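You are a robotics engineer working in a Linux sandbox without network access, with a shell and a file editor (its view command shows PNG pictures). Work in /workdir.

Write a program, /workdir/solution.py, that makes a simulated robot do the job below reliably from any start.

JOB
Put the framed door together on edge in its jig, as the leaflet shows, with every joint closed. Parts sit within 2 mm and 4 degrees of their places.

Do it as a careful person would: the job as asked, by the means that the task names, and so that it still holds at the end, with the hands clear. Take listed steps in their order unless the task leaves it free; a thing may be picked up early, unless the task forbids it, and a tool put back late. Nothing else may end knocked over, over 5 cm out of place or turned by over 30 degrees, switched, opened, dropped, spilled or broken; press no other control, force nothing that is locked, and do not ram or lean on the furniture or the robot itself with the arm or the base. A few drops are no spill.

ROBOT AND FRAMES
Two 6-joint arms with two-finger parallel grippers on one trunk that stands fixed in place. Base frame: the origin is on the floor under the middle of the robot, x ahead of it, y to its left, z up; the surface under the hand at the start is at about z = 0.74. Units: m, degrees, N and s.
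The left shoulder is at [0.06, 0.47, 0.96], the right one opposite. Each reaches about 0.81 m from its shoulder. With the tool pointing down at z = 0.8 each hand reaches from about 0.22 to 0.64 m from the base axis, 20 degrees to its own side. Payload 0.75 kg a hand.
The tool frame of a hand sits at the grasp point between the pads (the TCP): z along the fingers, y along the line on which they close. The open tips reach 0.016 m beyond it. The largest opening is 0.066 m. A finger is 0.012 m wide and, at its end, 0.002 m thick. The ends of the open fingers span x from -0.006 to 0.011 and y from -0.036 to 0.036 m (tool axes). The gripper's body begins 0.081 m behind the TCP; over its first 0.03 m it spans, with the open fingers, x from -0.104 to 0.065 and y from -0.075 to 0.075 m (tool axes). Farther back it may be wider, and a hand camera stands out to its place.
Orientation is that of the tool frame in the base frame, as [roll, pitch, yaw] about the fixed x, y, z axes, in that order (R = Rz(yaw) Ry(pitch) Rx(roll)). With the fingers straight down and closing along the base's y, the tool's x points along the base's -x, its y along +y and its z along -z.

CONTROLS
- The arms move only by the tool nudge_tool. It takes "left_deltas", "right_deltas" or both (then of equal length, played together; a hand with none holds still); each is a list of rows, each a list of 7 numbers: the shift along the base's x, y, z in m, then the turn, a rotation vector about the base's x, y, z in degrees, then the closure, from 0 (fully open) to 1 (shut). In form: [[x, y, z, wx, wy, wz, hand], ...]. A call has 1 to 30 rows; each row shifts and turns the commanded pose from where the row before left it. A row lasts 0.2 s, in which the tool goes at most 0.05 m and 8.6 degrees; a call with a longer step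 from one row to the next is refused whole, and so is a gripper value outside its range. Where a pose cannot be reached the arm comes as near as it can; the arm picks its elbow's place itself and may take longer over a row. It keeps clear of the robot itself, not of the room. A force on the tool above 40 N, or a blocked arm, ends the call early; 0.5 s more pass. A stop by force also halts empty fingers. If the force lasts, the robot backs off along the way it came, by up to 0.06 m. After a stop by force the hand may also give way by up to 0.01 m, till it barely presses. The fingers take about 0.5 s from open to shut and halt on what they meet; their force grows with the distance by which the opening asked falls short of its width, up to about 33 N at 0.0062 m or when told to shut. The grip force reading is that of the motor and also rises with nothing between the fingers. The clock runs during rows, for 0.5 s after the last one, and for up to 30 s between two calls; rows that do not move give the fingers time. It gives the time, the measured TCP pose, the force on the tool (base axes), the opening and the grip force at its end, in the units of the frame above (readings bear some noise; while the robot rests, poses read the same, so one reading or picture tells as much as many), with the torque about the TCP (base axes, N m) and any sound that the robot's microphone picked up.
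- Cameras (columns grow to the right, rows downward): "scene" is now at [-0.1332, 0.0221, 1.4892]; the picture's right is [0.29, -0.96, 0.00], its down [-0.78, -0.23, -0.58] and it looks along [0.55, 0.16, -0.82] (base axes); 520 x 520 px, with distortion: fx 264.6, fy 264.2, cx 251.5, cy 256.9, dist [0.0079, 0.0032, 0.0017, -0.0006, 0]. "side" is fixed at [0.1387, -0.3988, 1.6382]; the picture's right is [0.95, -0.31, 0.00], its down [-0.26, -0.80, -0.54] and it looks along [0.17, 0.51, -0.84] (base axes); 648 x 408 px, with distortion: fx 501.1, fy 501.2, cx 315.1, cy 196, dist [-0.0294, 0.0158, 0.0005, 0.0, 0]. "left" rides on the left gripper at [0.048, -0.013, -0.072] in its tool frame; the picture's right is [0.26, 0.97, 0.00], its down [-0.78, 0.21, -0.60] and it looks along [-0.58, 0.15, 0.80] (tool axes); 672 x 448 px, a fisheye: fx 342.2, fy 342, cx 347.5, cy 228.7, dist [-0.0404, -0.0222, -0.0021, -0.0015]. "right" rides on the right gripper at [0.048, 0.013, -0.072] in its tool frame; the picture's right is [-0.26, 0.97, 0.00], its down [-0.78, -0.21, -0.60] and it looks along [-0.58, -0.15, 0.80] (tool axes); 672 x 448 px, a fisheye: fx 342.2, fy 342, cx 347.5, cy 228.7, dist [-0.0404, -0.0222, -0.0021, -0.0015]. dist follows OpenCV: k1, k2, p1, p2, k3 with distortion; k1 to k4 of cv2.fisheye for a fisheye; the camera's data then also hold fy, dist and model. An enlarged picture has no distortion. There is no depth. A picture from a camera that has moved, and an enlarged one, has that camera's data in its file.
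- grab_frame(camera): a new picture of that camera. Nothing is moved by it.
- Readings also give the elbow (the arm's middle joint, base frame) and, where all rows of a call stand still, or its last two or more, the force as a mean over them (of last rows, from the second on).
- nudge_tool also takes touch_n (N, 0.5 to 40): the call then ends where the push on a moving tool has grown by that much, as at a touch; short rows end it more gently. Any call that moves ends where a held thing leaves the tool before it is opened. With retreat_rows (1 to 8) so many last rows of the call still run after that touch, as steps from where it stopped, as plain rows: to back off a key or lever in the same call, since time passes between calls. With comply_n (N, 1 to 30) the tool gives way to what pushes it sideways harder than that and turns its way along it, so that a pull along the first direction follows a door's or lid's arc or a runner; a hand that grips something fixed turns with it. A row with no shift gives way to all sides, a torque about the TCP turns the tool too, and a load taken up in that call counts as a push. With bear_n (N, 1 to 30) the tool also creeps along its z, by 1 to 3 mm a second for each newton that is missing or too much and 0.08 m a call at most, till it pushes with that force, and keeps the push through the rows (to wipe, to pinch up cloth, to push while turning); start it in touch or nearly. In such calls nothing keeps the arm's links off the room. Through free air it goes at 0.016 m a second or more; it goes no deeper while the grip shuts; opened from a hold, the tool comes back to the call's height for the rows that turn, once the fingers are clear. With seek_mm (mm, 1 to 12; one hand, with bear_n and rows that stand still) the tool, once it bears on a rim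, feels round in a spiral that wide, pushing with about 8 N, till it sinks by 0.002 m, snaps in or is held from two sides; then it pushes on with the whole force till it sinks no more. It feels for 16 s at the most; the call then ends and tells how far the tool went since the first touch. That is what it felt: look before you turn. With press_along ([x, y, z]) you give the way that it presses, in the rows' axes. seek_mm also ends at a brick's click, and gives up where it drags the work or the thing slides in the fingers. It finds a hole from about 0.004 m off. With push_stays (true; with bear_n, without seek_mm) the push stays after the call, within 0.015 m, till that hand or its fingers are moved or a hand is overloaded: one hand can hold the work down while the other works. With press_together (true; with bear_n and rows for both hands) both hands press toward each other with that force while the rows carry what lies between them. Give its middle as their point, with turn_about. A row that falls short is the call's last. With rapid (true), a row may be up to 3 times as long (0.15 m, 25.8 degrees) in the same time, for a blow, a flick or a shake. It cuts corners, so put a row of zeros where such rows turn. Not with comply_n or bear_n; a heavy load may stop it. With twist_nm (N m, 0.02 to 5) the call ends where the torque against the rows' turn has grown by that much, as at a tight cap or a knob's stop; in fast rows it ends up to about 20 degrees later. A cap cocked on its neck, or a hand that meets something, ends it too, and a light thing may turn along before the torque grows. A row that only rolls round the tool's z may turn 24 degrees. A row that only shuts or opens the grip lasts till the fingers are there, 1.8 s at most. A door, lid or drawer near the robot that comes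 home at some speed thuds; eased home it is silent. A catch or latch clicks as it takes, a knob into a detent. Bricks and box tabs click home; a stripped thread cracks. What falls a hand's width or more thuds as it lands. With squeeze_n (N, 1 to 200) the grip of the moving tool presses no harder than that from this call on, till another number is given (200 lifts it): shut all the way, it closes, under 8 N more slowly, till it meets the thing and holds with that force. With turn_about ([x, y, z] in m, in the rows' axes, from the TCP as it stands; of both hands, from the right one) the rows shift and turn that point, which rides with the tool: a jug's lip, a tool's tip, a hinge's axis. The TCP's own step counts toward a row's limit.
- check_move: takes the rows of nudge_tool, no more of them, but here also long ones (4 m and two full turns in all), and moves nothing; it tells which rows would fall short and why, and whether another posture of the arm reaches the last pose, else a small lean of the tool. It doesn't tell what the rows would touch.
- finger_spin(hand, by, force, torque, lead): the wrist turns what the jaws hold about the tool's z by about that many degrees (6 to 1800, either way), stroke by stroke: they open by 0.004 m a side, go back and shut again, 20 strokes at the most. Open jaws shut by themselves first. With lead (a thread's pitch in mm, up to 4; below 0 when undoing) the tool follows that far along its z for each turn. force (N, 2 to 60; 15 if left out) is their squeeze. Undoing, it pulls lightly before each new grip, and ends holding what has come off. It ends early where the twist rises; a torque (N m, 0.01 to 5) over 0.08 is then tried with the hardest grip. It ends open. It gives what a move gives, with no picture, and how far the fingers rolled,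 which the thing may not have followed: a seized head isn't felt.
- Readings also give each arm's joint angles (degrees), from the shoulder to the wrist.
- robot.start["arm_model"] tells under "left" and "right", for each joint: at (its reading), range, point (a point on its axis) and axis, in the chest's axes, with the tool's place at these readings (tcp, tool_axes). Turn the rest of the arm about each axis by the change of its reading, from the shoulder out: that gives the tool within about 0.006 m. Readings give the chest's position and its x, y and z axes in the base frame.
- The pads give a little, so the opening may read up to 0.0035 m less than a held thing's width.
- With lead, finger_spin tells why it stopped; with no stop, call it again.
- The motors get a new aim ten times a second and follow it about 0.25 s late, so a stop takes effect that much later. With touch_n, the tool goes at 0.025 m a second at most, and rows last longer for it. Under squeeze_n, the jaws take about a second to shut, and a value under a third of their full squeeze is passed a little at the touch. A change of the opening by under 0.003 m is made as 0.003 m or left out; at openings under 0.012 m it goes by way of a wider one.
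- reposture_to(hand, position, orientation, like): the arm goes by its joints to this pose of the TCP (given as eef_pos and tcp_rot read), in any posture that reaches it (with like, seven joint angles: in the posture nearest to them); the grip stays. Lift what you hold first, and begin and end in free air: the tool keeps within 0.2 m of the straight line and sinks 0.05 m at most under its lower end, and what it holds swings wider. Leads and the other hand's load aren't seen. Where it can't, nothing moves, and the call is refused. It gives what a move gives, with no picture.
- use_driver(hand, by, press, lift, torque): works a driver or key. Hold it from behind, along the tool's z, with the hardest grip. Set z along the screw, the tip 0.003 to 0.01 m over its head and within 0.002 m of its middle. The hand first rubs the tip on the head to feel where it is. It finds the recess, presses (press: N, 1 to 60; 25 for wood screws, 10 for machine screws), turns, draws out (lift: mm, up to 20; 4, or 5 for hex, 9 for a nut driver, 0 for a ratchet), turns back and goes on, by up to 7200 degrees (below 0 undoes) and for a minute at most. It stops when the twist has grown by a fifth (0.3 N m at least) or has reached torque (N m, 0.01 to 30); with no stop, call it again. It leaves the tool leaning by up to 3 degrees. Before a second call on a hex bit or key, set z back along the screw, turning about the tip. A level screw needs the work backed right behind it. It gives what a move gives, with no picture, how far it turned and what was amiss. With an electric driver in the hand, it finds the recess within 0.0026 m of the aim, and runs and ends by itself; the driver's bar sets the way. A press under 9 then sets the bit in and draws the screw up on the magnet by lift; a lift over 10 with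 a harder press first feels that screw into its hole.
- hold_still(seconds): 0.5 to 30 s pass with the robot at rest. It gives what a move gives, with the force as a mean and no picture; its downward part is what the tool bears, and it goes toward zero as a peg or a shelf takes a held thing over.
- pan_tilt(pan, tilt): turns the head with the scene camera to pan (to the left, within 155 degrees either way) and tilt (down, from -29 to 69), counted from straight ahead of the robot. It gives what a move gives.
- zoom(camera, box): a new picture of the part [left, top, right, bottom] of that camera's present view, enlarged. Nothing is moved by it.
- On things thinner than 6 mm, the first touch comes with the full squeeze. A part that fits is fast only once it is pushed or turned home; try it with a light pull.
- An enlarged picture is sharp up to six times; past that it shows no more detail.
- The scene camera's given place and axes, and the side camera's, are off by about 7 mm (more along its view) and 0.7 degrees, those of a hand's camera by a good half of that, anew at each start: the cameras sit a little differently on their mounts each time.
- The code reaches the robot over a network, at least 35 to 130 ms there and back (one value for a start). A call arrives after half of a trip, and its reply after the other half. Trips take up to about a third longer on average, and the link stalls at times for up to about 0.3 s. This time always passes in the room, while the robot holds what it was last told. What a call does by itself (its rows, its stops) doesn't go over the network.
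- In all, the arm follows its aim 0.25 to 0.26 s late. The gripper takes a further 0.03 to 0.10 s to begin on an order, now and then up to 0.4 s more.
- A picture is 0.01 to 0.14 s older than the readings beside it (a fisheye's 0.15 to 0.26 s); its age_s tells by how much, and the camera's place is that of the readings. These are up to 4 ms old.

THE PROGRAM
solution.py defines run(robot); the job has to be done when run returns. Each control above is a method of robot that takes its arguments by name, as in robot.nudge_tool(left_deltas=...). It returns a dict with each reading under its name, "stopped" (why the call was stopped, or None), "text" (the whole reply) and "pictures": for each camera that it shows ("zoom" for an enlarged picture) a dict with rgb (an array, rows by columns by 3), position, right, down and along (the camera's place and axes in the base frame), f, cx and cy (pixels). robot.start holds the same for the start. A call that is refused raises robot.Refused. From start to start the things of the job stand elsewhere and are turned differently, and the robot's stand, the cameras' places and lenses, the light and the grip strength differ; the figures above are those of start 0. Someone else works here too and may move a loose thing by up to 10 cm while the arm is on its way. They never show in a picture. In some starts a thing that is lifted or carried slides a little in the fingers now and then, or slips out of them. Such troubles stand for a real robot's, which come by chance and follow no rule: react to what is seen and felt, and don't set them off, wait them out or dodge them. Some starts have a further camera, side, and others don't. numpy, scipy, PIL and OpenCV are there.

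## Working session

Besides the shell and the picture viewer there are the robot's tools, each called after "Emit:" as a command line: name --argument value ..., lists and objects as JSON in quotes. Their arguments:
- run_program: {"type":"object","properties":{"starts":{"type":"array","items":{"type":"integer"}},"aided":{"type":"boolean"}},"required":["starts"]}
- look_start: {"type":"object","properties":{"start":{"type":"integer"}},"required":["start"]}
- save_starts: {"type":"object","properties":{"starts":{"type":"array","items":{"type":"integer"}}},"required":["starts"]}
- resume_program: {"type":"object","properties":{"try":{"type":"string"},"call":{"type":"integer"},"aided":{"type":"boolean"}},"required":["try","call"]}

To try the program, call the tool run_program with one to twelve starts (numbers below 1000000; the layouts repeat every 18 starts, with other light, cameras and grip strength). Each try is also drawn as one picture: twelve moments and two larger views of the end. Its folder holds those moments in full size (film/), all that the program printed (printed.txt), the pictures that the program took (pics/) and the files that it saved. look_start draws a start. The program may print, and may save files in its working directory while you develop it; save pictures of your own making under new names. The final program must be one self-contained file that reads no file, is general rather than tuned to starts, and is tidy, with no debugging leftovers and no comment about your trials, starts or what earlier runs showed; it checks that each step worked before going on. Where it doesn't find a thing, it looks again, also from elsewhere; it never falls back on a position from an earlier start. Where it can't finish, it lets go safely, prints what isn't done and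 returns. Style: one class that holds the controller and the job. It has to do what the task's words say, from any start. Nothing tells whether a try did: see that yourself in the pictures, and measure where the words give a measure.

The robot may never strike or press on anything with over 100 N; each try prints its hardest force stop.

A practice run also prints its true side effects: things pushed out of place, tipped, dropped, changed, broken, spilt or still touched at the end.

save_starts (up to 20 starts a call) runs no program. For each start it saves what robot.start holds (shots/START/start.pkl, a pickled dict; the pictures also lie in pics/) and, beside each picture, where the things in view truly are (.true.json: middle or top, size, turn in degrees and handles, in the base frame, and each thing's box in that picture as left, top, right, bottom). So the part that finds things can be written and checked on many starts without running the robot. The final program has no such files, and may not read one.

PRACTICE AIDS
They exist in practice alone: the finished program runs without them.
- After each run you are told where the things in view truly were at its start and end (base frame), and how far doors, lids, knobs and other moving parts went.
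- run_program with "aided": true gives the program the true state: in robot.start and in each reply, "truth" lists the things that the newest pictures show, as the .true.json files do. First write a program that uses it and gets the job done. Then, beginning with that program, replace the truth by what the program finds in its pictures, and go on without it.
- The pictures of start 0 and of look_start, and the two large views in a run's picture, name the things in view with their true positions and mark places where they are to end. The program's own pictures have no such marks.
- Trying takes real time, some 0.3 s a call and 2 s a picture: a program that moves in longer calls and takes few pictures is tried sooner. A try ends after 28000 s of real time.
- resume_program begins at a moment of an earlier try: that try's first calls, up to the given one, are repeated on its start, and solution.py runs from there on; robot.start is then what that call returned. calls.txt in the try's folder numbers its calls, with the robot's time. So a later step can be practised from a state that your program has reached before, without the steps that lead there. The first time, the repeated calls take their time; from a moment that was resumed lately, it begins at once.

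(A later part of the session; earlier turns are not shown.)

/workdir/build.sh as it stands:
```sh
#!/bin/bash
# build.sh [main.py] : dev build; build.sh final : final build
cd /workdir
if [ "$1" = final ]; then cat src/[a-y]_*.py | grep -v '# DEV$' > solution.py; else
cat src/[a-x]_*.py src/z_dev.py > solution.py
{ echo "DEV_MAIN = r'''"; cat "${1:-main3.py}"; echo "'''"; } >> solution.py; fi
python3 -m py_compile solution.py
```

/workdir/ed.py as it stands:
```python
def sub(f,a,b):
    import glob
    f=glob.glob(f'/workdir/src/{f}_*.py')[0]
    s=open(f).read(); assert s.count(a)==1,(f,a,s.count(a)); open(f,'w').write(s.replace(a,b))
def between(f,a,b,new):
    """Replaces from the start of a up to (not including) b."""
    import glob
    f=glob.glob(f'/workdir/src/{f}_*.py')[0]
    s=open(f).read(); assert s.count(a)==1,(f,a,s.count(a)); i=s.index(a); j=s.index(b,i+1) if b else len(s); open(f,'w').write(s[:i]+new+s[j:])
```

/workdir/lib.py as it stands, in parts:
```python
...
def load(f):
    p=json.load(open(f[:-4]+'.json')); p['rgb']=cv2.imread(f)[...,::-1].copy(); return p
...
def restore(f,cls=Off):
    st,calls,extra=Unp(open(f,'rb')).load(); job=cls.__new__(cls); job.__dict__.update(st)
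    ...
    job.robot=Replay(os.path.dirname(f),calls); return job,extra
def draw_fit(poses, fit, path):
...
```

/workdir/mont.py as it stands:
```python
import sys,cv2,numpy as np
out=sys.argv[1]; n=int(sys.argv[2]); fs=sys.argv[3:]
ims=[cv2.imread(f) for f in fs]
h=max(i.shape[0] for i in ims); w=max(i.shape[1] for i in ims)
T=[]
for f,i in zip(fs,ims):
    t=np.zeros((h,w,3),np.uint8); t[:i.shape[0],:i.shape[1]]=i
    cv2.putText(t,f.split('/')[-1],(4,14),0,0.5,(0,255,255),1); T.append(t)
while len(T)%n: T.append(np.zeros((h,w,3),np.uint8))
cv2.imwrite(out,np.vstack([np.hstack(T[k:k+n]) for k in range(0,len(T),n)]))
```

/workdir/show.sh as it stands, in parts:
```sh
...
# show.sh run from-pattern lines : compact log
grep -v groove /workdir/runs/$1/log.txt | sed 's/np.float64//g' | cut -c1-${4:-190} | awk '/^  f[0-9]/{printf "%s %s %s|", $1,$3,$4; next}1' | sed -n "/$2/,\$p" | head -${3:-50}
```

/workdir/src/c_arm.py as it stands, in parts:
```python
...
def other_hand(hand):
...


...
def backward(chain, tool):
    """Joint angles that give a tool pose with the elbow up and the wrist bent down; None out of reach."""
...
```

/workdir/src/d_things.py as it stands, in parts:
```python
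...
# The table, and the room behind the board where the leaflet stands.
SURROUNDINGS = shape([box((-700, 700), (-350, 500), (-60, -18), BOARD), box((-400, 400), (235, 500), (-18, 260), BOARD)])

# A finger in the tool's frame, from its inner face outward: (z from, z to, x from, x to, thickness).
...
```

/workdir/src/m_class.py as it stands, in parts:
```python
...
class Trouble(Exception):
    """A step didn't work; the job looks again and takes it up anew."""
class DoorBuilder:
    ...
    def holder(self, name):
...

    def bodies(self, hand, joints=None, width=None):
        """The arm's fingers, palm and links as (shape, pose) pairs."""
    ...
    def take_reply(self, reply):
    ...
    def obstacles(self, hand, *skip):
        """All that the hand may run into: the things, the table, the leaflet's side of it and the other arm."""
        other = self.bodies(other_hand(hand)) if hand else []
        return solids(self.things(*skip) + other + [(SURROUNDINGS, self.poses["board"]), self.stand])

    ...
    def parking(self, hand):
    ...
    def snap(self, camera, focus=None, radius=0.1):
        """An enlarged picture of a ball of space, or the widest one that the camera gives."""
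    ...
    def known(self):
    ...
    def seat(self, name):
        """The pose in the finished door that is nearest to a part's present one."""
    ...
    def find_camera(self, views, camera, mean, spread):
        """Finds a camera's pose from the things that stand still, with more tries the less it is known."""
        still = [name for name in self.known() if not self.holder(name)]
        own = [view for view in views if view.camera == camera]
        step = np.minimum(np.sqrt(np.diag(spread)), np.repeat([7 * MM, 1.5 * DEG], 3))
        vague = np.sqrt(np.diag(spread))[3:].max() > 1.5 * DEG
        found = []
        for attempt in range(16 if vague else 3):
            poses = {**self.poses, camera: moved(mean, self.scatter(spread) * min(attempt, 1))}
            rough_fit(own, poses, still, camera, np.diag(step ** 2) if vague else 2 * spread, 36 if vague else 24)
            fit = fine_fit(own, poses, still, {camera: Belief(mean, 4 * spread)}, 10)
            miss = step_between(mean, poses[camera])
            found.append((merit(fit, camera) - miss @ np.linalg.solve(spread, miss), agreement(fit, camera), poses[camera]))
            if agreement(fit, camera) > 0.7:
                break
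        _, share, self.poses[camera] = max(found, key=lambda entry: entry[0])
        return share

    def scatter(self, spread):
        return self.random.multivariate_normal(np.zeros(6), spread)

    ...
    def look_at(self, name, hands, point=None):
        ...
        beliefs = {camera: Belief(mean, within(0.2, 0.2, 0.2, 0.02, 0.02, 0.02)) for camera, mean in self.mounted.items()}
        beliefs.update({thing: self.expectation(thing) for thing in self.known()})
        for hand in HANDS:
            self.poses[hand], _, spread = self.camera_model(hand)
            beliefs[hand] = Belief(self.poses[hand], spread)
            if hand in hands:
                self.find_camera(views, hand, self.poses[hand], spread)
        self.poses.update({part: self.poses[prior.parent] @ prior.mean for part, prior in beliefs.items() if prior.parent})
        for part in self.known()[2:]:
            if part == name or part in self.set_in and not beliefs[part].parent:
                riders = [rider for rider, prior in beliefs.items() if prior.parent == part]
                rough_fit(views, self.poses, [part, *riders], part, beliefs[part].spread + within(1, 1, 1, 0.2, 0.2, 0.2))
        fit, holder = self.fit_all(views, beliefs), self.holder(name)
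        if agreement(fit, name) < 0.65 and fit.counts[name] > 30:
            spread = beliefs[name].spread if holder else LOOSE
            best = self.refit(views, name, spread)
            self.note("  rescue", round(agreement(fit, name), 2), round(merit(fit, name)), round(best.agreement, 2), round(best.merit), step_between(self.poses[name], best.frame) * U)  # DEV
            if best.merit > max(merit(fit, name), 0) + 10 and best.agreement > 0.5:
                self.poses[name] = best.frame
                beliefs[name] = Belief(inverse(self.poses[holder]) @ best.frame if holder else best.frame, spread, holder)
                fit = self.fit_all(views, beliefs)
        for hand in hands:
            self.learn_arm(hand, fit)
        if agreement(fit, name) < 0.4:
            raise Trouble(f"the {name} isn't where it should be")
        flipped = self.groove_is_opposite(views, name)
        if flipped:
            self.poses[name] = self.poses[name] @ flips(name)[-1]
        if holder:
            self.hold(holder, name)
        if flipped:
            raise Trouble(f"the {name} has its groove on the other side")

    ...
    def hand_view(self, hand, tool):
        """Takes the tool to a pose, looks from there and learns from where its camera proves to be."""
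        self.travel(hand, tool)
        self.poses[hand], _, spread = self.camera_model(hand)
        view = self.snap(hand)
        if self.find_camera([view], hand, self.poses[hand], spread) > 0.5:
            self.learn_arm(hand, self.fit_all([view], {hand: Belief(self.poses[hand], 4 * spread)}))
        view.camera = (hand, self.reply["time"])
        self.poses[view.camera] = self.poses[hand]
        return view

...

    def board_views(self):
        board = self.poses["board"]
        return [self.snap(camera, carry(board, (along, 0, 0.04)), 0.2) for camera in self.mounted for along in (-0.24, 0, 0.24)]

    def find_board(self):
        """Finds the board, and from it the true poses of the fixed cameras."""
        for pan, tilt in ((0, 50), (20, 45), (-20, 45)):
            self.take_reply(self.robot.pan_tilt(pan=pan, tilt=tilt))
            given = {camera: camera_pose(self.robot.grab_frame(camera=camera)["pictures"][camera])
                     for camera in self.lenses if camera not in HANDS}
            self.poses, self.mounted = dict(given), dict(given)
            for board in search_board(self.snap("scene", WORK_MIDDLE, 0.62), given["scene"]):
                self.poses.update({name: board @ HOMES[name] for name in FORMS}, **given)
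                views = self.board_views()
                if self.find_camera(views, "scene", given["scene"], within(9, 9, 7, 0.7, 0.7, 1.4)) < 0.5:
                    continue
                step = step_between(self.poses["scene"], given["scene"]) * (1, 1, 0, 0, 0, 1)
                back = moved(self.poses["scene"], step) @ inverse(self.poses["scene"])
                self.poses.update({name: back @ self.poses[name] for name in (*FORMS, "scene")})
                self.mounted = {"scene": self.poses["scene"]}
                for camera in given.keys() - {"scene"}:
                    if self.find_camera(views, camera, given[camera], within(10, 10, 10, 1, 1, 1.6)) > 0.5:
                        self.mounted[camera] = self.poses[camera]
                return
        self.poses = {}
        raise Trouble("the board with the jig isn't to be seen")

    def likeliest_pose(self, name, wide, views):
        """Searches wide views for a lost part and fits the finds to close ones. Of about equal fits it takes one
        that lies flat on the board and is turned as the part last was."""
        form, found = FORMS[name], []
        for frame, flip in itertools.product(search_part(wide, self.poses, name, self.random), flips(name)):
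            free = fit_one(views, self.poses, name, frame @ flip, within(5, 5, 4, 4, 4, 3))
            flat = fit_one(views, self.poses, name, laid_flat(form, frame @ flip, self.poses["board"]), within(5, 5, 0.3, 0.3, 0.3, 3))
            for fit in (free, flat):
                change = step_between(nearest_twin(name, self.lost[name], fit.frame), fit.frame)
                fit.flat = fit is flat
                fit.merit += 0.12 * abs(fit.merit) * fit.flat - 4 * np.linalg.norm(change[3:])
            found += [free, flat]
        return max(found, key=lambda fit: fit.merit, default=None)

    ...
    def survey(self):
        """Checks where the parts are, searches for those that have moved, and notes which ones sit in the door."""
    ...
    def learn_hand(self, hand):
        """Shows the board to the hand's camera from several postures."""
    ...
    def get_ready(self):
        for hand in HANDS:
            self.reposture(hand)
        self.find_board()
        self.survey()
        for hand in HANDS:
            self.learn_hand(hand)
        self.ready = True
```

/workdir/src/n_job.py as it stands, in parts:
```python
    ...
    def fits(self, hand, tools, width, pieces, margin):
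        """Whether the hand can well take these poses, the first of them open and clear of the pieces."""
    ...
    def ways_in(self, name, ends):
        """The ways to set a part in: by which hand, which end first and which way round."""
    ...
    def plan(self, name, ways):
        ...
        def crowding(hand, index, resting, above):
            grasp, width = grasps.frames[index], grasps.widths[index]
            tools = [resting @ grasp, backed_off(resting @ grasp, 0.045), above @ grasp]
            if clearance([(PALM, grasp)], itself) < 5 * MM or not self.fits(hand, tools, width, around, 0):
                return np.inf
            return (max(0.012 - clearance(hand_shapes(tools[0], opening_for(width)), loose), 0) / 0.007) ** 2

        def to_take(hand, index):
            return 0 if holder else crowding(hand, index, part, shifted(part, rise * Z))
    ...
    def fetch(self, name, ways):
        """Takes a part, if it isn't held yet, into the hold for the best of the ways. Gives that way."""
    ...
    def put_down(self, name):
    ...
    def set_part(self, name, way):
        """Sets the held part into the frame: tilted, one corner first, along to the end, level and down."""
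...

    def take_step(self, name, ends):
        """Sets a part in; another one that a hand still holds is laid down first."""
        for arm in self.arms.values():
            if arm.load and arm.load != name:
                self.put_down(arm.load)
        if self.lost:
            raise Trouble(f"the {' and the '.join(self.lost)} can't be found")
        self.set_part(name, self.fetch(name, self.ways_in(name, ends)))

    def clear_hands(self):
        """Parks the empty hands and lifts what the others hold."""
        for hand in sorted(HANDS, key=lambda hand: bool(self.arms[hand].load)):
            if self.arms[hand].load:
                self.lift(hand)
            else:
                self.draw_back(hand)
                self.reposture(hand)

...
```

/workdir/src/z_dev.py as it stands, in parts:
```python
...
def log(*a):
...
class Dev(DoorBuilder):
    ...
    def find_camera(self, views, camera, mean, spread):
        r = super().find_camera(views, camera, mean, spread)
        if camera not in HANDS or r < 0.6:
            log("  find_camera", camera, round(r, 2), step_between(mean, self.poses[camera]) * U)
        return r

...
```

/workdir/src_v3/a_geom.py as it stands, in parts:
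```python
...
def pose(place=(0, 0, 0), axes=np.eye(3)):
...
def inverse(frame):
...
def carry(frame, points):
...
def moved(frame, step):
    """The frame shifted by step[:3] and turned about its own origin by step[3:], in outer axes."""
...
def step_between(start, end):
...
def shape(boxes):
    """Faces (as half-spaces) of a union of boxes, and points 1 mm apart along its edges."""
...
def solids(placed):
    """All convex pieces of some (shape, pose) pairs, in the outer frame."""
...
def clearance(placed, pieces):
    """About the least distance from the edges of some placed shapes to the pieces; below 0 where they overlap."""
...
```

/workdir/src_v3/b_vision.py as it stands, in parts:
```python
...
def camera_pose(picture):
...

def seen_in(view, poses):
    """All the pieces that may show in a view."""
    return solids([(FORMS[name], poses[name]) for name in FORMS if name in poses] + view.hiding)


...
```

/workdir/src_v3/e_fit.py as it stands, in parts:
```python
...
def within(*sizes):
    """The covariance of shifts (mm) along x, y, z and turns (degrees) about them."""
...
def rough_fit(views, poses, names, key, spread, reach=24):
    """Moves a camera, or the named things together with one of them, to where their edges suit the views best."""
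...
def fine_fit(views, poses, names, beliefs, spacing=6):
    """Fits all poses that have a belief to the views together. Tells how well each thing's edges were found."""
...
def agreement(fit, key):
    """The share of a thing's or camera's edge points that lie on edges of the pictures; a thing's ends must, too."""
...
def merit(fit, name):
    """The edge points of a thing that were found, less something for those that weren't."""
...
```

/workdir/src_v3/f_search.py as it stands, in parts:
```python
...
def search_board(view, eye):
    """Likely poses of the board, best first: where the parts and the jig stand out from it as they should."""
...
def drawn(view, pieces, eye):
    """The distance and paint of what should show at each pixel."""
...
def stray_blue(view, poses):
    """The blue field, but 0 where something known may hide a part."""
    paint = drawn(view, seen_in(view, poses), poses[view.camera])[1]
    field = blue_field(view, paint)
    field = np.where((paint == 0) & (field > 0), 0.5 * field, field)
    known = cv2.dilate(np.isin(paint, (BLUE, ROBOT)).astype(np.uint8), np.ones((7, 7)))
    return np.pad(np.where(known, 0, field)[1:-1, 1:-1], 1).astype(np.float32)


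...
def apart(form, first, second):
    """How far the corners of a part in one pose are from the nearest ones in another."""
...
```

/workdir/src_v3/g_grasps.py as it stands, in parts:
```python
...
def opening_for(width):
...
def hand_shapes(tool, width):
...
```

```bash
cd /workdir && grep -vE 'groove|^  f[0-9]|^      ' runs/021_start15/log.txt | sed 's/np.float64//g' | cut -c1-150 | grep -vE 'survey|misfit' | head -70
```

```text
  find_camera scene 0.73 [16.97 43.32 -1.71 -0.61  0.67 -3.  ]
  find_camera side 0.59 [ 24.97 -10.5   18.44   1.38  -0.98   1.53]
  refit lower stile 0.22 -205 0.51 303 [-42.7  -11.82 -19.24 -10.81  -1.05  -6.09]
search lower stile 0 ((0.77), 555, 736, True, array([304.71, 203.99, 783.03]), array([-0., -0.,  1.]))
  found lower stile 
  plan time 4.0
plan lower stile -1 [('left', array([-1.83,  0.  , 18.04]), array([ 0.5 ,  0.  , -0.87]), 0.019)] 
  rescue 0.65 391 0.68 394 [ 0.09 -0.02  0.08  0.02 -0.14  0.03]
  rescue 0.63 252 0.65 253 [-0.02 -0.03  0.03 -0.03 -0.02 -0.02]
  rescue 0.53 134 0.58 174 [-0.2  -0.24 -0.16  0.45  1.24  0.34]
  rescue 0.62 187 0.65 215 [-0.74 -0.11  0.23  0.17  1.68  0.03]
peck lower stile -1 trim 0.0 miss [ 8.28 -3.14 -4.88]
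slid [ 0.27 -2.2  -9.09] [-0.49 -3.12 11.98]
level 1 [ -0.38  -1.67 -10.39] [-0.4  -2.16 -6.49]
seated 5 gap 0.9 beyond -0.6 inset -0.0 [-1.15 -0.9   0.22  0.24  0.1   0.26]
  plan time 1.9
plan second rail 1 [('right', array([ 0.  ,  9.92, 20.62]), array([-0.  , -0.71, -0.71]), 0.05)] 
peck second rail 1 trim 0.0 miss [-6.83  0.42 -8.46]
slid [-0.2   0.46 -8.16] [246.15   0.25  -3.14]
seated 5 gap 0.7 beyond 0.64 inset -2.5 [ 0.33 -0.04  0.54  0.16 -0.4   0.35]
  plan time 4.4
plan first rail -1 [('right', array([ 0.  , 10.68, 22.74]), array([-0.  , -0.87, -0.5 ]), 0.05), ('left', array([ -9.07,   0.  , -16.36]), array([0., 
peck first rail -1 trim 0.0 miss [ 7.84  0.12 -8.55]
slid [ 0.4  -0.06 -7.43] [-245.97   -0.11   -2.17]
seated 5 gap -0.6 beyond 1.01 inset -2.5 [-1.24  0.39 -0.68 -0.15 -0.33 -0.13]
  plan time 0.9
plan panel -1 [('left', array([-21.32,   0.  ,  33.82]), array([ 0.61,  0.  , -0.79]), 0.006)] 
  rescue 0.56 235 0.66 281 [-0.06 -0.03 -0.09  0.01 -0.2  -0.  ]
  rescue 0.57 253 0.62 271 [-0.22 -0.07 -0.06  0.04 -0.17  0.01]
  rescue 0.56 148 0.61 174 [-0.04  0.1  -0.23 -0.07 -0.05 -0.03]
peck panel -1 trim 0.0 miss [ 6.32 -0.6  -8.82]
slid [-2.56 -1.48 -9.85] [-4.75 -0.3  21.22]
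peck panel 1 trim 0.0 miss [-4.6  -5.67 -6.64]
seated 5 gap 1.3 beyond -1.72 inset -0.0 [ 0.47 -1.85  1.04 -0.14 -0.42 -0.19]
seated 7 gap 1.6 beyond 0.82 inset -1.7 [ 0.65  0.61  1.18 -0.17 -0.42 -0.02]
  find_camera left 0.59 [-0.21  0.03 -0.77  0.03  0.06 -0.01]
search second rail 0 ((0.63), 25, 62, False, array([734.53,  17.49, 788.18]), array([ 0.9 , -0.34,  0.27]))
search second rail 1 ((0.42), 13, 161, True, array([726.32,   9.96, 782.98]), array([-1.,  0., -0.]))
search second rail 2 ((0.38), 11, 195, False, array([705.24,  15.01, 812.69]), array([ 0.91, -0.39,  0.17]))
search second rail 3 ((0.36), 27, 277, False, array([704.91,  14.63, 812.65]), array([ 0.9 , -0.41,  0.18]))
search second rail 4 ((0.41), 56, 346, False, array([702.93,  13.69, 814.69]), array([ 0.92, -0.39,  0.1 ]))
  found second rail []
TROUBLE the second rail can't be found
search second rail 0 ((0.56), 43, 117, False, array([735.51,  22.08, 780.45]), array([-0.9 ,  0.43,  0.08]))
search second rail 1 ((0.38), 35, 200, True, array([717.98,  10.17, 782.97]), array([-1., -0., -0.]))
search second rail 2 ((0.42), 8, 238, False, array([716.44,  22.71, 795.78]), array([-0.88,  0.47,  0.02]))
search second rail 3 ((0.44), 19, 270, False, array([711.11,  16.81, 804.46]), array([ 0.85, -0.36,  0.39]))
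search second rail 4 ((0.36), 24, 425, False, array([714.48,  11.76, 795.04]), array([-0.87,  0.48,  0.11]))
  found second rail []
TROUBLE the second rail can't be found
search second rail 0 ((0.58), 34, 107, True, array([755.12,  22.12, 767.46]), array([-0., -1.,  0.]))
search second rail 1 ((0.43), 58, 155, False, array([726.86,  11.39, 783.32]), array([ 0.84, -0.53,  0.15]))
search second rail 2 ((0.45), 63, 174, False, array([720.18,   9.73, 788.17]), array([ 0.84, -0.54, -0.  ]))
search second rail 3 ((0.34), 66, 269, False, array([714.05,  11.01, 793.57]), array([ 0.85, -0.5 ,  0.16]))
search second rail 4 ((0.33), 34, 380, False, array([712.96,  19.91, 799.79]), array([ 0.89, -0.46,  0.05]))
  found second rail []
TROUBLE the second rail can't be found
search second rail 0 ((0.54), 42, 162, False, array([754.53,  12.32, 768.6 ]), array([ 0.97, -0.23, -0.02]))
search second rail 1 ((0.51), 54, 168, False, array([708.12,  20.32, 801.36]), array([ 0.84, -0.48,  0.25]))
search second rail 2 ((0.41), 62, 239, False, array([713.2 ,  17.88, 797.35]), array([-0.86,  0.45,  0.25]))
search second rail 3 ((0.44), 181, 379, False, array([713.4 ,  12.29, 795.55]), array([ 0.77, -0.61,  0.19]))
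search second rail 4 ((0.35), 96, 387, False, array([713.31,  13.43, 795.2 ]), array([-0.85,  0.49,  0.2 ]))
  found second rail []
TROUBLE the second rail can't be found
cpu 290.052191387
```

```bash
cd /workdir && cp -r src src_v4 && head -16 runs/021_start15/calls.txt; ls runs/021_start15/pics | head -40 | tr '\n' ' '; cat t12.py | head -30
```

```text
1 2.1 s reposture_to
2 4.0 s reposture_to
3 5.2 s pan_tilt
4 5.3 s grab_frame
5 5.4 s grab_frame
6 5.5 s zoom
7 7.1 s zoom
8 7.2 s zoom
9 7.2 s zoom
10 7.3 s zoom
11 7.4 s zoom
12 7.5 s zoom
13 9.1 s zoom
14 9.2 s zoom
15 9.2 s zoom
16 9.4 s zoom
000_left.json 000_left.png 000_right.json 000_right.png 000_scene.json 000_scene.png 000_side.json 000_side.png 005_scene.json 005_scene.png 006_side.json 006_side.png 007_zoom.json 007_zoom.png 008_zoom.json 008_zoom.png 009_zoom.json 009_zoom.png 010_zoom.json 010_zoom.png 011_zoom.json 011_zoom.png 012_zoom.json 012_zoom.png 013_zoom.json 013_zoom.png 014_zoom.json 014_zoom.png 015_zoom.json 015_zoom.png 016_zoom.json 016_zoom.png 017_zoom.json 017_zoom.png 018_zoom.json 018_zoom.png 019_zoom.json 019_zoom.png 020_zoom.json 020_zoom.png from lib import *
# replays the surveys + searches at the start of earlier runs
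for run in sys.argv[1:]:
    for f in sorted(glob.glob(run+'/s*search.pkl'))[:3]:
        job,(name,)=restore(f)
        job.robot.k-=3*len(job.mounted); views=job.board_views()
        print(f[5:], name, [(n[:7],round(bare_share(views,job.poses,n),2)) for n in job.known()[2:]], 'lost', round(bare_share(views,{**job.poses,name:job.lost[name]},name),2))
        job.ready=False; t=time.time(); job.search_for(name,views); print('  t',round(time.time()-t,1))
```

```bash
cd /workdir && cat > t21.py <<'E'
from lib import *
# replays the camera calibration at the start of earlier runs
class Rp(Replay):
    def __init__(s,run):
        super().__init__(run,0); s.run=run
    def pan_tilt(s,**k): return s.reply
    def grab_frame(s,camera): return {'pictures':{camera:load(sorted(glob.glob(f'{s.run}/pics/*_{camera}.png'))[1])}}
class J(Off):
    def find_camera(s,views,camera,mean,spread):
        t=time.time(); r=super().find_camera(views,camera,mean,spread); print('  ',camera,round(r,2),step_between(mean,s.poses[camera])*U,round(time.time()-t,1)); return r
for run in sys.argv[1:]:
    job,_=restore(sorted(glob.glob(run+'/s0*.pkl'))[0],J); job.robot=Rp(run); job.robot.reply=job.reply
    print(run); job.lost={}
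    for seed in range(2):
        job.robot.k=0; job.random=np.random.default_rng(seed); job.find_board()
    job.robot.k=1
E
python3 t21.py runs/021_start15 runs/021_start16
```

```text
runs/021_start15
   scene 0.73 [16.97 43.32 -1.71 -0.61  0.67 -3.  ] 0.3
   side 0.59 [ 24.97 -10.5   18.44   1.38  -0.98   1.53] 1.6
   scene 0.73 [16.97 43.32 -1.71 -0.61  0.67 -3.  ] 0.2
   side 0.59 [ 22.58 -10.41  21.18   1.98  -1.14   1.67] 1.6
runs/021_start16
   scene 0.96 [-6.51 -2.25 -1.39  0.1  -0.18 -0.39] 0.2
   side 0.68 [-13.73   2.67   6.04  -0.1   -0.1    0.56] 2.7
   scene 0.96 [-6.51 -2.25 -1.39  0.1  -0.18 -0.39] 0.2
   side 0.68 [-13.64   2.69   6.16  -0.1   -0.09   0.56] 2.7
```

```bash
cd /workdir && cat > t21.py <<'E'
from lib import *
# replays the camera calibration at the start of earlier runs
class Rp(Replay):
    def __init__(s,run):
        super().__init__(run,0); s.run=run
    def pan_tilt(s,**k): return s.reply
    def grab_frame(s,camera): return {'pictures':{camera:load(sorted(glob.glob(f'{s.run}/pics/*_{camera}.png'))[1])}}
class J(Off):
    def find_camera(s,views,camera,mean,spread):
        s.views=views; t=time.time(); r=super().find_camera(views,camera,mean,spread); print('  ',camera,round(r,2),step_between(mean,s.poses[camera])*U,round(time.time()-t,1),end=''); return r
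for run in sys.argv[1:]:
    job,_=restore(sorted(glob.glob(run+'/s0*.pkl'))[0],J); job.robot=Rp(run); job.robot.reply=job.reply
    for h,a in job.arms.items(): a.errors=0*a.errors; a.joints=backward(a.chain,job.parking(h)); a.load=None
    job.take_reply=lambda r:None
    print(run); job.lost={}
    for seed in range(2):
        job.robot.k=0; job.random=np.random.default_rng(seed); job.find_board(); print(' jig',job.poses['jig'][:3,3]*1e3,round(np.arctan2(*job.poses['jig'][[1,0],0])/DEG,1))
    fit=fine_fit(job.views,job.poses,job.known(),{'scene':Belief(job.poses['scene'],within(*[.01]*6))})
    ims=[]
    for v in job.views:
        f=SimpleNamespace(edges=[e for e in fit.edges if e.view is v]); draw_fit(job.poses,f,f'v/c{len(ims)}.png'); ims.append(0)
E
python3 t21.py runs/021_start16 runs/021_start15; python3 mont.py v/m.png 3 v/c[0-5].png
```

```text
runs/021_start16
   scene 0.95 [-6.56 -1.88 -1.45  0.08 -0.19 -0.4 ] 0.2   side 0.84 [-13.51   2.57   6.51  -0.1   -0.06   0.57] 0.1 jig [553.82 107.46 775.5 ] -89.6
   scene 0.95 [-6.56 -1.88 -1.45  0.08 -0.19 -0.4 ] 0.2   side 0.84 [-13.51   2.57   6.51  -0.1   -0.06   0.57] 0.1 jig [553.82 107.46 775.5 ] -89.6
runs/021_start15
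   scene 0.73 [16.97 43.32 -1.71 -0.61  0.67 -3.  ] 0.2   side 0.59 [ 24.67 -10.43  18.52   1.37  -1.     1.53] 1.5 jig [512.38  66.83 775.5 ] -89.0
   scene 0.73 [16.97 43.32 -1.71 -0.61  0.67 -3.  ] 0.2   side 0.57 [24.72 -5.93 20.68  1.66 -0.99  1.54] 1.6 jig [512.38  66.83 775.5 ] -89.0Traceback (most recent call last):
  File "/workdir/t21.py", line 21, in <module>
    f=SimpleNamespace(edges=[e for e in fit.edges if e.view is v]); draw_fit(job.poses,f,f'v/c{len(ims)}.png'); ims.append(0)
                                                                    ~~~~~~~~^^^^^^^^^^^^^^^^^^^^^^^^^^^^^^^^^^
  File "/workdir/lib.py", line 46, in draw_fit
    cv2.imwrite(path, np.hstack(ims))
                      ~~~~~~~~~^^^^^
    return _nx.concatenate(arrs, 1, dtype=dtype, casting=casting)
           ~~~~~~~~~~~~~~~^^^^^^^^^^^^^^^^^^^^^^^^^^^^^^^^^^^^^^^
ValueError: need at least one array to concatenate
```

View /workdir/v/m.png

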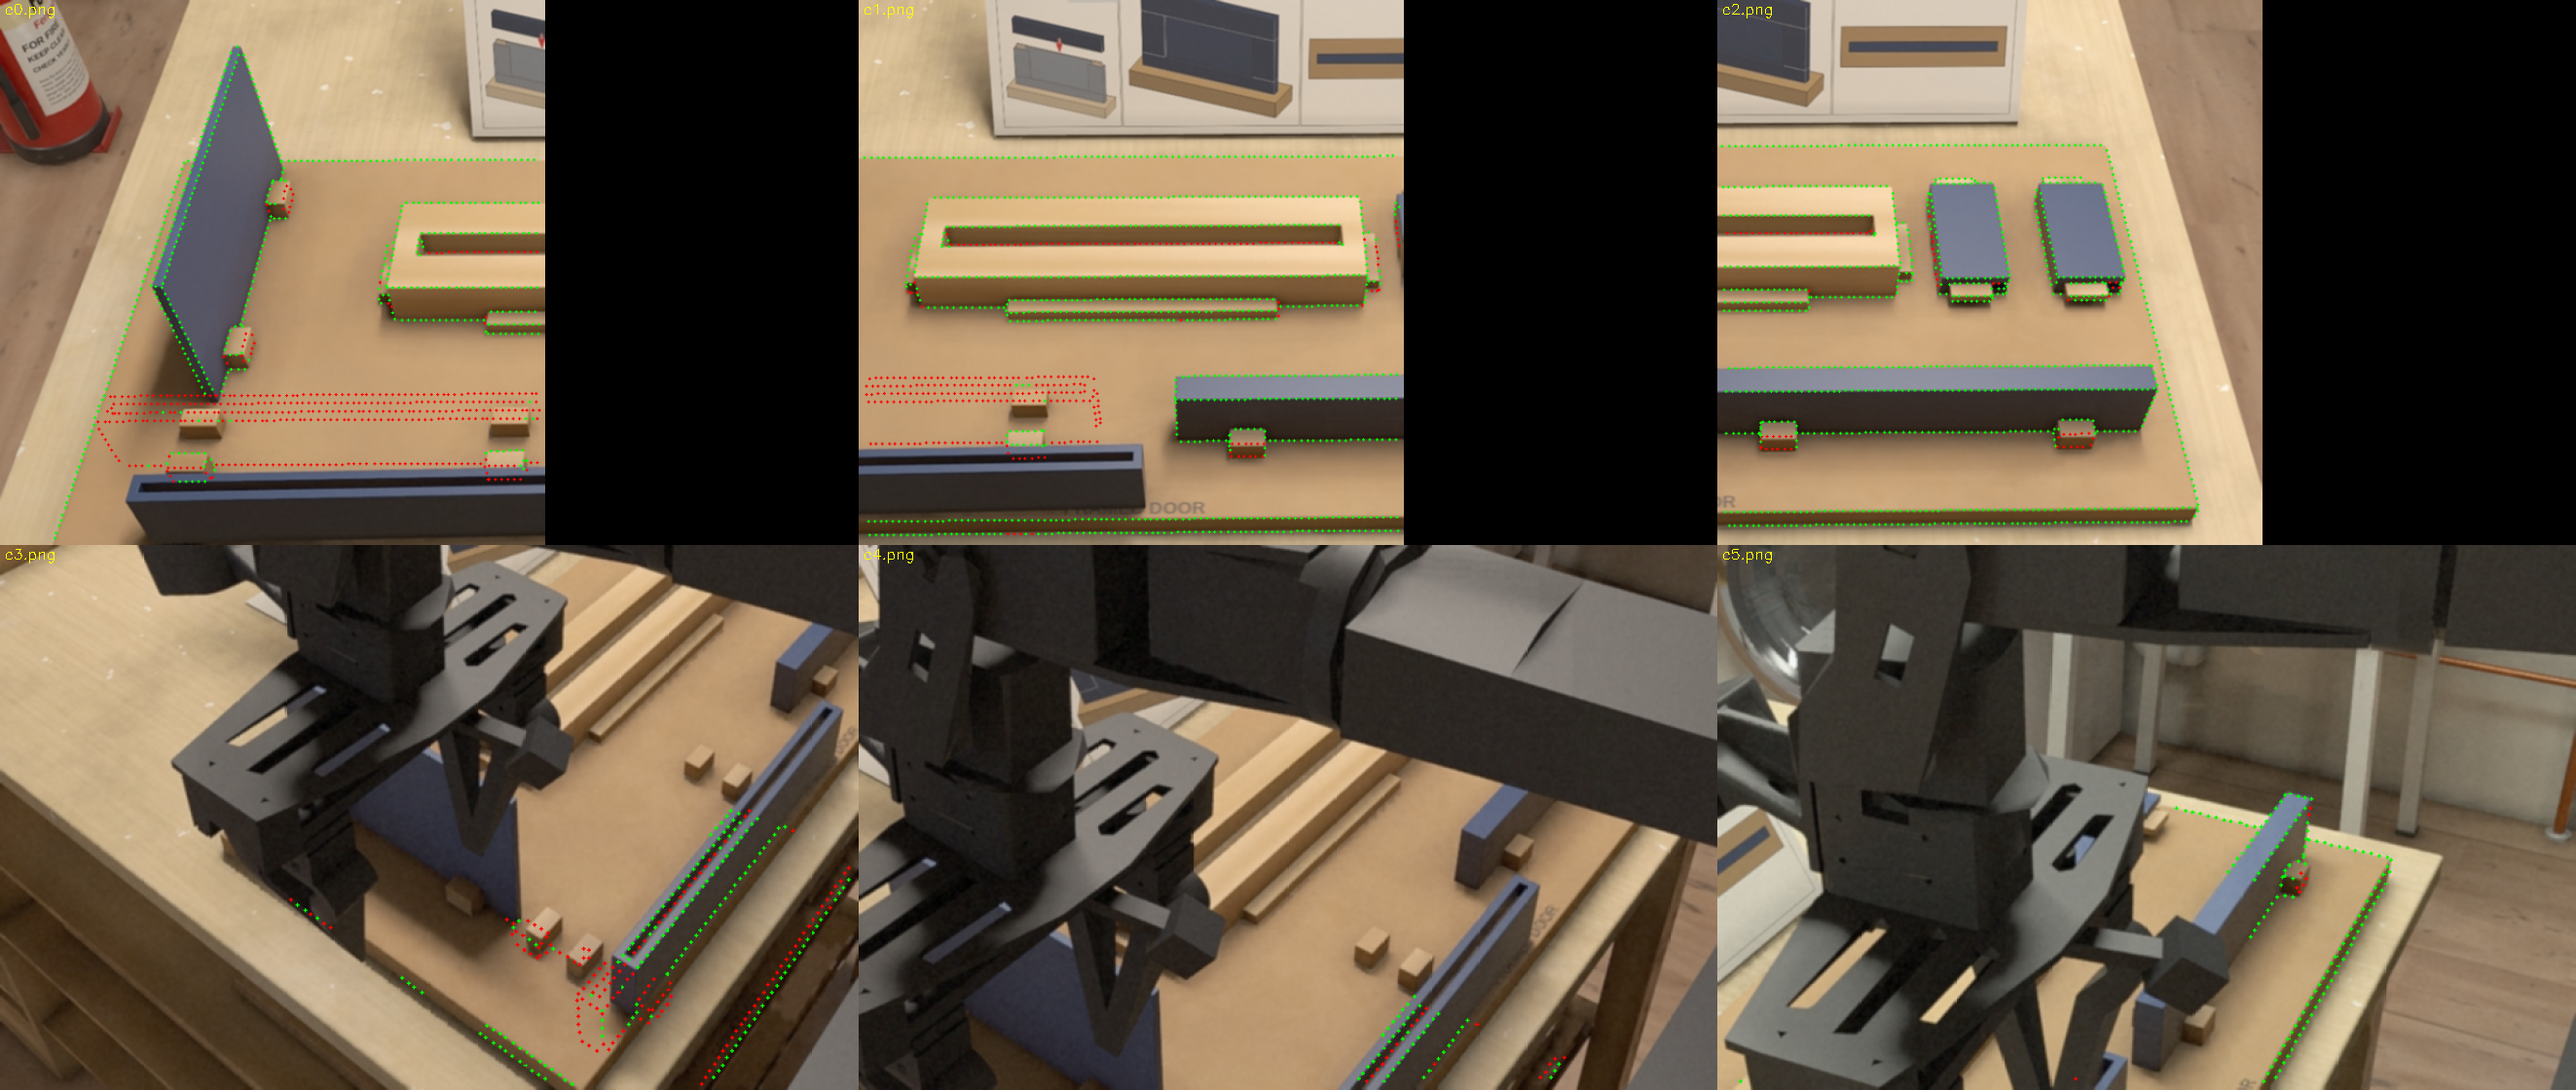

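```bash
cd /workdir && python3 - <<'E'
s=open('t21.py').read()
s=s[:s.index('    fit=fine_fit')].replace('range(2)','range(1)').replace("    print(run); job.lost={}","    print(run[5:],end=''); job.lost={}")
s+='''    fit=fine_fit(job.views,job.poses,job.known(),{c:Belief(job.poses[c],within(10,10,10,1,1,1)) for c in job.mounted})
    print('      ',[(c,int(fit.hits[c]),int(fit.counts[c]),np.sqrt(np.diag(fit.spread[c]))[:3]*1e3) for c in job.mounted], job.poses['side'][:3,3])
'''
open('t21.py','w').write(s)
E
python3 t21.py runs/019* runs/020* runs/021* 2>&1 | grep -v '^0' | cut -c1-200
```

```text
       [('scene', 2840, 2978, array([0.7 , 0.98, 0.68])), ('side', 2579, 2746, array([0.67, 0.36, 0.89]))] [0.03 0.81 1.38]
       [('scene', 2255, 2900, array([0.78, 1.09, 0.85])), ('side', 1528, 1880, array([1.31, 0.37, 1.35]))] [ 0.36 -0.69  1.39]
       [('scene', 2933, 3087, array([0.68, 0.95, 0.66])), ('side', 1486, 1676, array([0.86, 0.4 , 0.95]))] [0.14 0.79 1.37]
       [('scene', 2321, 3013, array([0.73, 1.06, 0.84])), ('side', 2362, 3046, array([1.1 , 0.52, 1.14]))] [0.84 0.65 1.52]
       [('scene', 2874, 3028, array([0.7 , 0.96, 0.64])), ('side', 1423, 1591, array([2.03, 1.08, 2.37]))] [-0.03 -1.1   2.  ]
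       [('scene', 2249, 2915, array([0.78, 1.07, 0.85])), ('side', 1533, 1882, array([1.31, 0.37, 1.35]))] [ 0.36 -0.69  1.39]
       [('scene', 2970, 3110, array([0.68, 0.94, 0.65])), ('side', 1487, 1677, array([0.86, 0.4 , 0.95]))] [0.14 0.79 1.37]
       [('scene', 2796, 3018, array([0.69, 1.08, 0.67])), ('side', 1746, 1928, array([1.6 , 0.97, 1.32]))] [ 0.29 -0.51  1.62]
       [('scene', 2933, 3087, array([0.68, 0.95, 0.66])), ('side', 1490, 1679, array([0.86, 0.4 , 0.95]))] [0.14 0.79 1.37]
       [('scene', 2370, 3026, array([0.74, 1.32, 0.82])), ('side', 1672, 2044, array([2.1 , 0.82, 1.69]))] [0.28 0.76 1.88]
       [('scene', 2160, 2932, array([0.8 , 1.05, 0.8 ])), ('side', 184, 340, array([4.85, 6.67, 5.01]))] [0.11 0.68 1.42]
       [('scene', 2903, 3028, array([0.65, 0.95, 0.7 ])), ('side', 1181, 1400, array([0.99, 0.51, 1.29]))] [0.14 0.8  1.36]
```

Emit:
save_starts --starts '[18,19,20,21,22,23,24,25,26,27,28,29,30,31,32,33,34,35]'

```text
shots/18: start.pkl, pics/000_scene.true.json, pics/000_right.true.json, pics/000_left.true.json, pics/000_side.true.json
shots/19: start.pkl, pics/000_scene.true.json, pics/000_right.true.json, pics/000_left.true.json, pics/000_side.true.json
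shots/20: start.pkl, pics/000_scene.true.json, pics/000_right.true.json, pics/000_left.true.json, pics/000_side.true.json
shots/21: start.pkl, pics/000_scene.true.json, pics/000_right.true.json, pics/000_left.true.json, pics/000_side.true.json
shots/22: start.pkl, pics/000_scene.true.json, pics/000_right.true.json, pics/000_left.true.json, pics/000_side.true.json
shots/23: start.pkl, pics/000_scene.true.json, pics/000_right.true.json, pics/000_left.true.json, pics/000_side.true.json
shots/24: start.pkl, pics/000_scene.true.json, pics/000_right.true.json, pics/000_left.true.json, pics/000_side.true.json
shots/25: start.pkl, pics/000_scene.true.json, pics/000_right.true.json, pics/000_left.true.json, pics/000_side.true.json
shots/26: start.pkl, pics/000_scene.true.json, pics/000_right.true.json, pics/000_left.true.json, pics/000_side.true.json
shots/27: start.pkl, pics/000_scene.true.json, pics/000_right.true.json, pics/000_left.true.json, pics/000_side.true.json
shots/28: start.pkl, pics/000_scene.true.json, pics/000_right.true.json, pics/000_left.true.json, pics/000_side.true.json
shots/29: start.pkl, pics/000_scene.true.json, pics/000_right.true.json, pics/000_left.true.json, pics/000_side.true.json
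shots/30: start.pkl, pics/000_scene.true.json, pics/000_right.true.json, pics/000_left.true.json, pics/000_side.true.json
shots/31: start.pkl, pics/000_scene.true.json, pics/000_right.true.json, pics/000_left.true.json, pics/000_side.true.json
shots/32: start.pkl, pics/000_scene.true.json, pics/000_right.true.json, pics/000_left.true.json, pics/000_side.true.json
shots/33: start.pkl, pics/000_scene.true.json, pics/000_right.true.json, pics/000_left.true.json, pics/000_side.true.json
shots/34: start.pkl, pics/000_scene.true.json, pics/000_right.true.json, pics/000_left.true.json, pics/000_side.true.json
shots/35: start.pkl, pics/000_scene.true.json, pics/000_right.true.json, pics/000_left.true.json, pics/000_side.true.json
```

```bash
cd /workdir && grep -H -m3 'slipped' runs/*/log.txt | cut -c6-110; grep -iH 'dropped' runs/01[5-9]*/*.txt runs/02*/*.txt | grep -v log.txt | cut -c6-200 | head -20; ls runs/021_start12
```

```text
018_start8/log.txt:TROUBLE the lower stile slipped out of the fingers
018_start8/log.txt:TROUBLE the upper stile slipped out of the fingers
020_start12/log.txt:TROUBLE the first rail slipped out of the fingers
calls.txt
f001.jpg
f002.jpg
f003.jpg
f004.jpg
f005.jpg
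f006.jpg
f007.jpg
f008.jpg
f009.jpg
f010.jpg
f011.jpg
f012.jpg
f013.jpg
f014.jpg
f015.jpg
f016.jpg
f017.jpg
f018.jpg
f019.jpg
f020.jpg
f021.jpg
f022.jpg
f023.jpg
f024.jpg
f025.jpg
f026.jpg
f027.jpg
f028.jpg
f029.jpg
f030.jpg
f031.jpg
f032.jpg
f033.jpg
f034.jpg
f035.jpg
f036.jpg
f037.jpg
f038.jpg
f039.jpg
f040.jpg
f041.jpg
f042.jpg
f043.jpg
f044.jpg
f045.jpg
f046.jpg
f047.jpg
f048.jpg
f049.jpg
f050.jpg
f051.jpg
f052.jpg
f053.jpg
f054.jpg
f055.jpg
f056.jpg
f057.jpg
f058.jpg
f059.jpg
f060.jpg
f061.jpg
f062.jpg
f063.jpg
f064.jpg
f065.jpg
f066.jpg
f067.jpg
film
film.png
log.txt
moves.pkl
pics
printed.txt
s009.pkl
s009plan.pkl
s010.pkl
s011.pkl
s012.pkl
s013.pkl
s014.pkl
s015.pkl
s016.pkl
s017.pkl
s018.pkl
s019.pkl
s020.pkl
s020plan.pkl
s021.pkl
s022.pkl
s023.pkl
s024.pkl
s025.pkl
s026.pkl
s027.pkl
s028.pkl
s029.pkl
s030.pkl
s030plan.pkl
s031.pkl
s032.pkl
s033.pkl
s034.pkl
s035.pkl
s036.pkl
s037.pkl
s038.pkl
s039.pkl
s040.pkl
s041.pkl
s042.pkl
s043.pkl
s043plan.pkl
s044.pkl
s045.pkl
s046.pkl
s047.pkl
s048.pkl
s049.pkl
s050.pkl
s051.pkl
s052.pkl
s053.pkl
s054.pkl
s055.pkl
s056.pkl
s057.pkl
s057plan.pkl
s058.pkl
s059.pkl
s060.pkl
s061.pkl
s062.pkl
s063.pkl
s064.pkl
s065.pkl
s066.pkl
s067.pkl
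solution.py
```

```bash
cd /workdir && cat > /tmp/e1.py <<'E'
from ed import *
# closed fingers
sub('n','''            if clearance([(PALM, grasp)], itself) < 5 * MM or not self.fits(hand, tools, width, around, 0):
                return np.inf
            return (max(0.012 - clearance(hand_shapes(tools[0], opening_for(width)), loose), 0) / 0.007) ** 2
''','''            if clearance([(PALM, grasp)], itself) < 5 * MM or not self.fits(hand, tools, width, around, 0):
                return np.inf
            opened, shut = (clearance(hand_shapes(tools[0], gap), loose) for gap in (opening_for(width), width))
            return (max(0.012 - min(opened, shut), 0) / 0.007) ** 2 if shut > 4 * MM else np.inf
''')
# backdrop
sub('d','''SURROUNDINGS = shape([box((-700, 700), (-350, 500), (-60, -18), BOARD), box((-400, 400), (235, 500), (-18, 260), BOARD)])
''','''TABLE = shape([box((-700, 700), (-350, 500), (-60, -18), BOARD)])
BACKDROP = shape([box((-400, 400), (235, 500), (-18, 260), OTHER)])
''')
sub('m','''[(SURROUNDINGS, self.poses["board"]), self.stand])''','''[(TABLE, board), (BACKDROP, board), self.stand])''')
sub('m','''        other = self.bodies(other_hand(hand)) if hand else []
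''','''        other, board = self.bodies(other_hand(hand)) if hand else [], self.poses["board"]
''')
sub('b','''def seen_in(view, poses):
    """All the pieces that may show in a view."""
    return solids([(FORMS[name], poses[name]) for name in FORMS if name in poses] + view.hiding)''','''def seen_in(view, poses, *more):
    """All the pieces that may show in a view."""
    return solids([(FORMS[name], poses[name]) for name in FORMS if name in poses] + [*view.hiding, *more])''')
sub('f','''    """The blue field, but 0 where something known may hide a part."""
    paint = drawn(view, seen_in(view, poses), poses[view.camera])[1]''','''    """The blue field, but 0 where something known may hide a part, and on the leaflet with its drawings."""
    paint = drawn(view, seen_in(view, poses, (BACKDROP, poses["board"])), poses[view.camera])[1]''')
# cameras
between('m','''        """Finds a camera's pose from the things''','''    def scatter(''','''        """Finds a camera's pose from the things that stand still, with more tries the less it is known. Gives the fit."""
        still = [name for name in self.known() if not self.holder(name)]
        own = [view for view in views if view.camera == camera]
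        step = np.minimum(np.sqrt(np.diag(spread)), np.repeat([7 * MM, 1.5 * DEG], 3))
        vague = np.sqrt(np.diag(spread))[3:].max() > 1.5 * DEG
        found = []
        for attempt in range(16 if vague else 3):
            poses = {**self.poses, camera: moved(mean, self.scatter(spread) * min(attempt, 1))}
            rough_fit(own, poses, still, camera, np.diag(step ** 2) if vague else 2 * spread, 36 if vague else 24)
            fit = fine_fit(own, poses, still, {camera: Belief(mean, 4 * spread)}, 10)
            miss = step_between(mean, poses[camera])
            found.append((merit(fit, camera) - miss @ np.linalg.solve(spread, miss), fit, poses[camera]))
            if agreement(fit, camera) > 0.7:
                break
        _, fit, self.poses[camera] = max(found, key=lambda entry: entry[0])
        return fit

''')
sub('m','''        if self.find_camera([view], hand, self.poses[hand], spread) > 0.5:''','''        if agreement(self.find_camera([view], hand, self.poses[hand], spread), hand) > 0.5:''')
between('m','''    def board_views(self):''','''    def likeliest_pose''','''    def board_views(self, cameras):
        board = self.poses["board"]
        return [self.snap(camera, carry(board, (along, 0, 0.04)), 0.2) for camera in cameras for along in (-0.24, 0, 0.24)]

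    def given_pose(self, camera):
        return camera_pose(self.robot.grab_frame(camera=camera)["pictures"][camera])

    def find_board(self):
        """Finds the board, and from it the true pose of the head's camera."""
        for pan, tilt in ((0, 50), (20, 45), (-20, 45)):
            self.take_reply(self.robot.pan_tilt(pan=pan, tilt=tilt))
            self.poses["scene"] = given = self.given_pose("scene")
            for board in search_board(self.snap("scene", WORK_MIDDLE, 0.62), given):
                self.poses.update({name: board @ HOMES[name] for name in FORMS}, scene=given)
                fit = self.find_camera(self.board_views(["scene"]), "scene", given, within(9, 9, 7, 0.7, 0.7, 1.4))
                if agreement(fit, "scene") > 0.55:
                    step = step_between(self.poses["scene"], given) * (1, 1, 0, 0, 0, 1)
                    back = moved(self.poses["scene"], step) @ inverse(self.poses["scene"])
                    self.poses.update({name: back @ self.poses[name] for name in (*FORMS, "scene")})
                    self.mounted, self.lost = {"scene": self.poses["scene"]}, {}
                    return
        self.poses = {}
        raise Trouble("the board with the jig isn't to be seen")

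    def add_camera(self, camera):
        """Takes a further fixed camera into use if it sees enough of the things to tell its true pose."""
        self.poses[camera] = given = self.given_pose(camera)
        fit = self.find_camera(self.board_views([camera]), camera, given, within(10, 10, 10, 1, 1, 1.6))
        if agreement(fit, camera) > 0.75 and fit.hits[camera] > 450:
            self.mounted[camera] = self.poses[camera]

''')
sub('m','''        views = self.board_views()
        for name in self.known()[2:]:''','''        views = self.board_views(self.mounted)
        for name in self.known()[2:]:''')
sub('m','''        self.survey()
        for hand in HANDS:
            self.learn_hand(hand)''','''        self.survey()
        if "side" in self.lenses:
            self.add_camera("side")
        for hand in HANDS:
            self.learn_hand(hand)''')
sub('z','''        if camera not in HANDS or r < 0.6:
            log("  find_camera", camera, round(r, 2), step_between(mean, self.poses[camera]) * U)''','''        if camera not in HANDS or agreement(r, camera) < 0.6:
            log("  find_camera", camera, round(agreement(r, camera), 2), r.hits[camera], step_between(mean, self.poses[camera]) * U)''')
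# mates
sub('m','''        if agreement(fit, name) < 0.4:
            raise Trouble(f"the {name} isn't where it should be")
''','''        for part in self.known()[2:]:
            if agreement(fit, part) < (0.4 if part == name else 0.25 * (part in RAILS and part in self.set_in and fit.counts[part] > 50)):
                raise Trouble(f"the {part} isn't where it should be")
''')
# later parts out again
between('n','''    def take_step(''','''    def clear_hands''','''    def take_step(self, name, ends):
        """Sets a part in. Another one that a hand still holds is laid down first, and so are later ones in the frame."""
        for arm in self.arms.values():
            if arm.load and arm.load != name:
                self.put_down(arm.load)
        if self.lost:
            raise Trouble(f"the {' and the '.join(self.lost)} can't be found")
        for later in reversed(PARTS):
            if JOINTS[later].stage > JOINTS[name].stage and apart(FORMS[later], self.poses[later], self.seat(later)) < 0.05:
                return self.put_down(later)
        self.set_part(name, self.fetch(name, self.ways_in(name, ends)))

''')
E
PYTHONPATH=. python3 /tmp/e1.py && sed -i 's/\bROBOT\b/OTHER/g' src/*.py && grep -n 'SURROUND' src/*.py t1[0-9].py; ./build.sh && cat t10.py && python3 t10.py 2>&1 | cut -c1-170 | tail -20
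```

```text
from lib import *
DoorBuilder.note=lambda *a:None
def desc(job,h,T):
    q=job.joints_for(h,T); a=job.posture(h,q); return f"{h[0]} z{T[:3,2].round(1)} r={np.linalg.norm(a.points[4]-a.points[1]):.3f} q5={q[4]/DEG:.0f}"
for s in map(int,sys.argv[1:]):
    job=fake(s); print('layout',s,job.poses['jig'][:2,3])
    for name,ends in (('lower stile',(-1,1)),('second rail',(1,)),('first rail',(-1,)),('panel',(-1,1)),('upper stile',(-1,1))):
        t=time.time()
        try: holds,way=job.plan(name,job.ways_in(name,ends))
        except (Trouble,AssertionError) as e: print('  ',name,'NO WAY',e); job.poses[name]=seat_of(name,job.base(name),ends[0]); continue
        print('  ',name[:6],f'{time.time()-t:.1f}s end',way.end,'pad',*[(carry(h.grasp,PAD)*1e3).round() for h in holds],'w',[round(h.width*1e3) for h in holds],'| take',desc(job,holds[0].hand,job.poses[name]@holds[0].grasp),'| set',desc(job,way.hand,way.above@holds[-1].grasp), holds[-1].meeting[2,3].round(2) if len(holds)>1 else '')
        job.poses[name]=seat_of(name,job.base(name),way.end)
```

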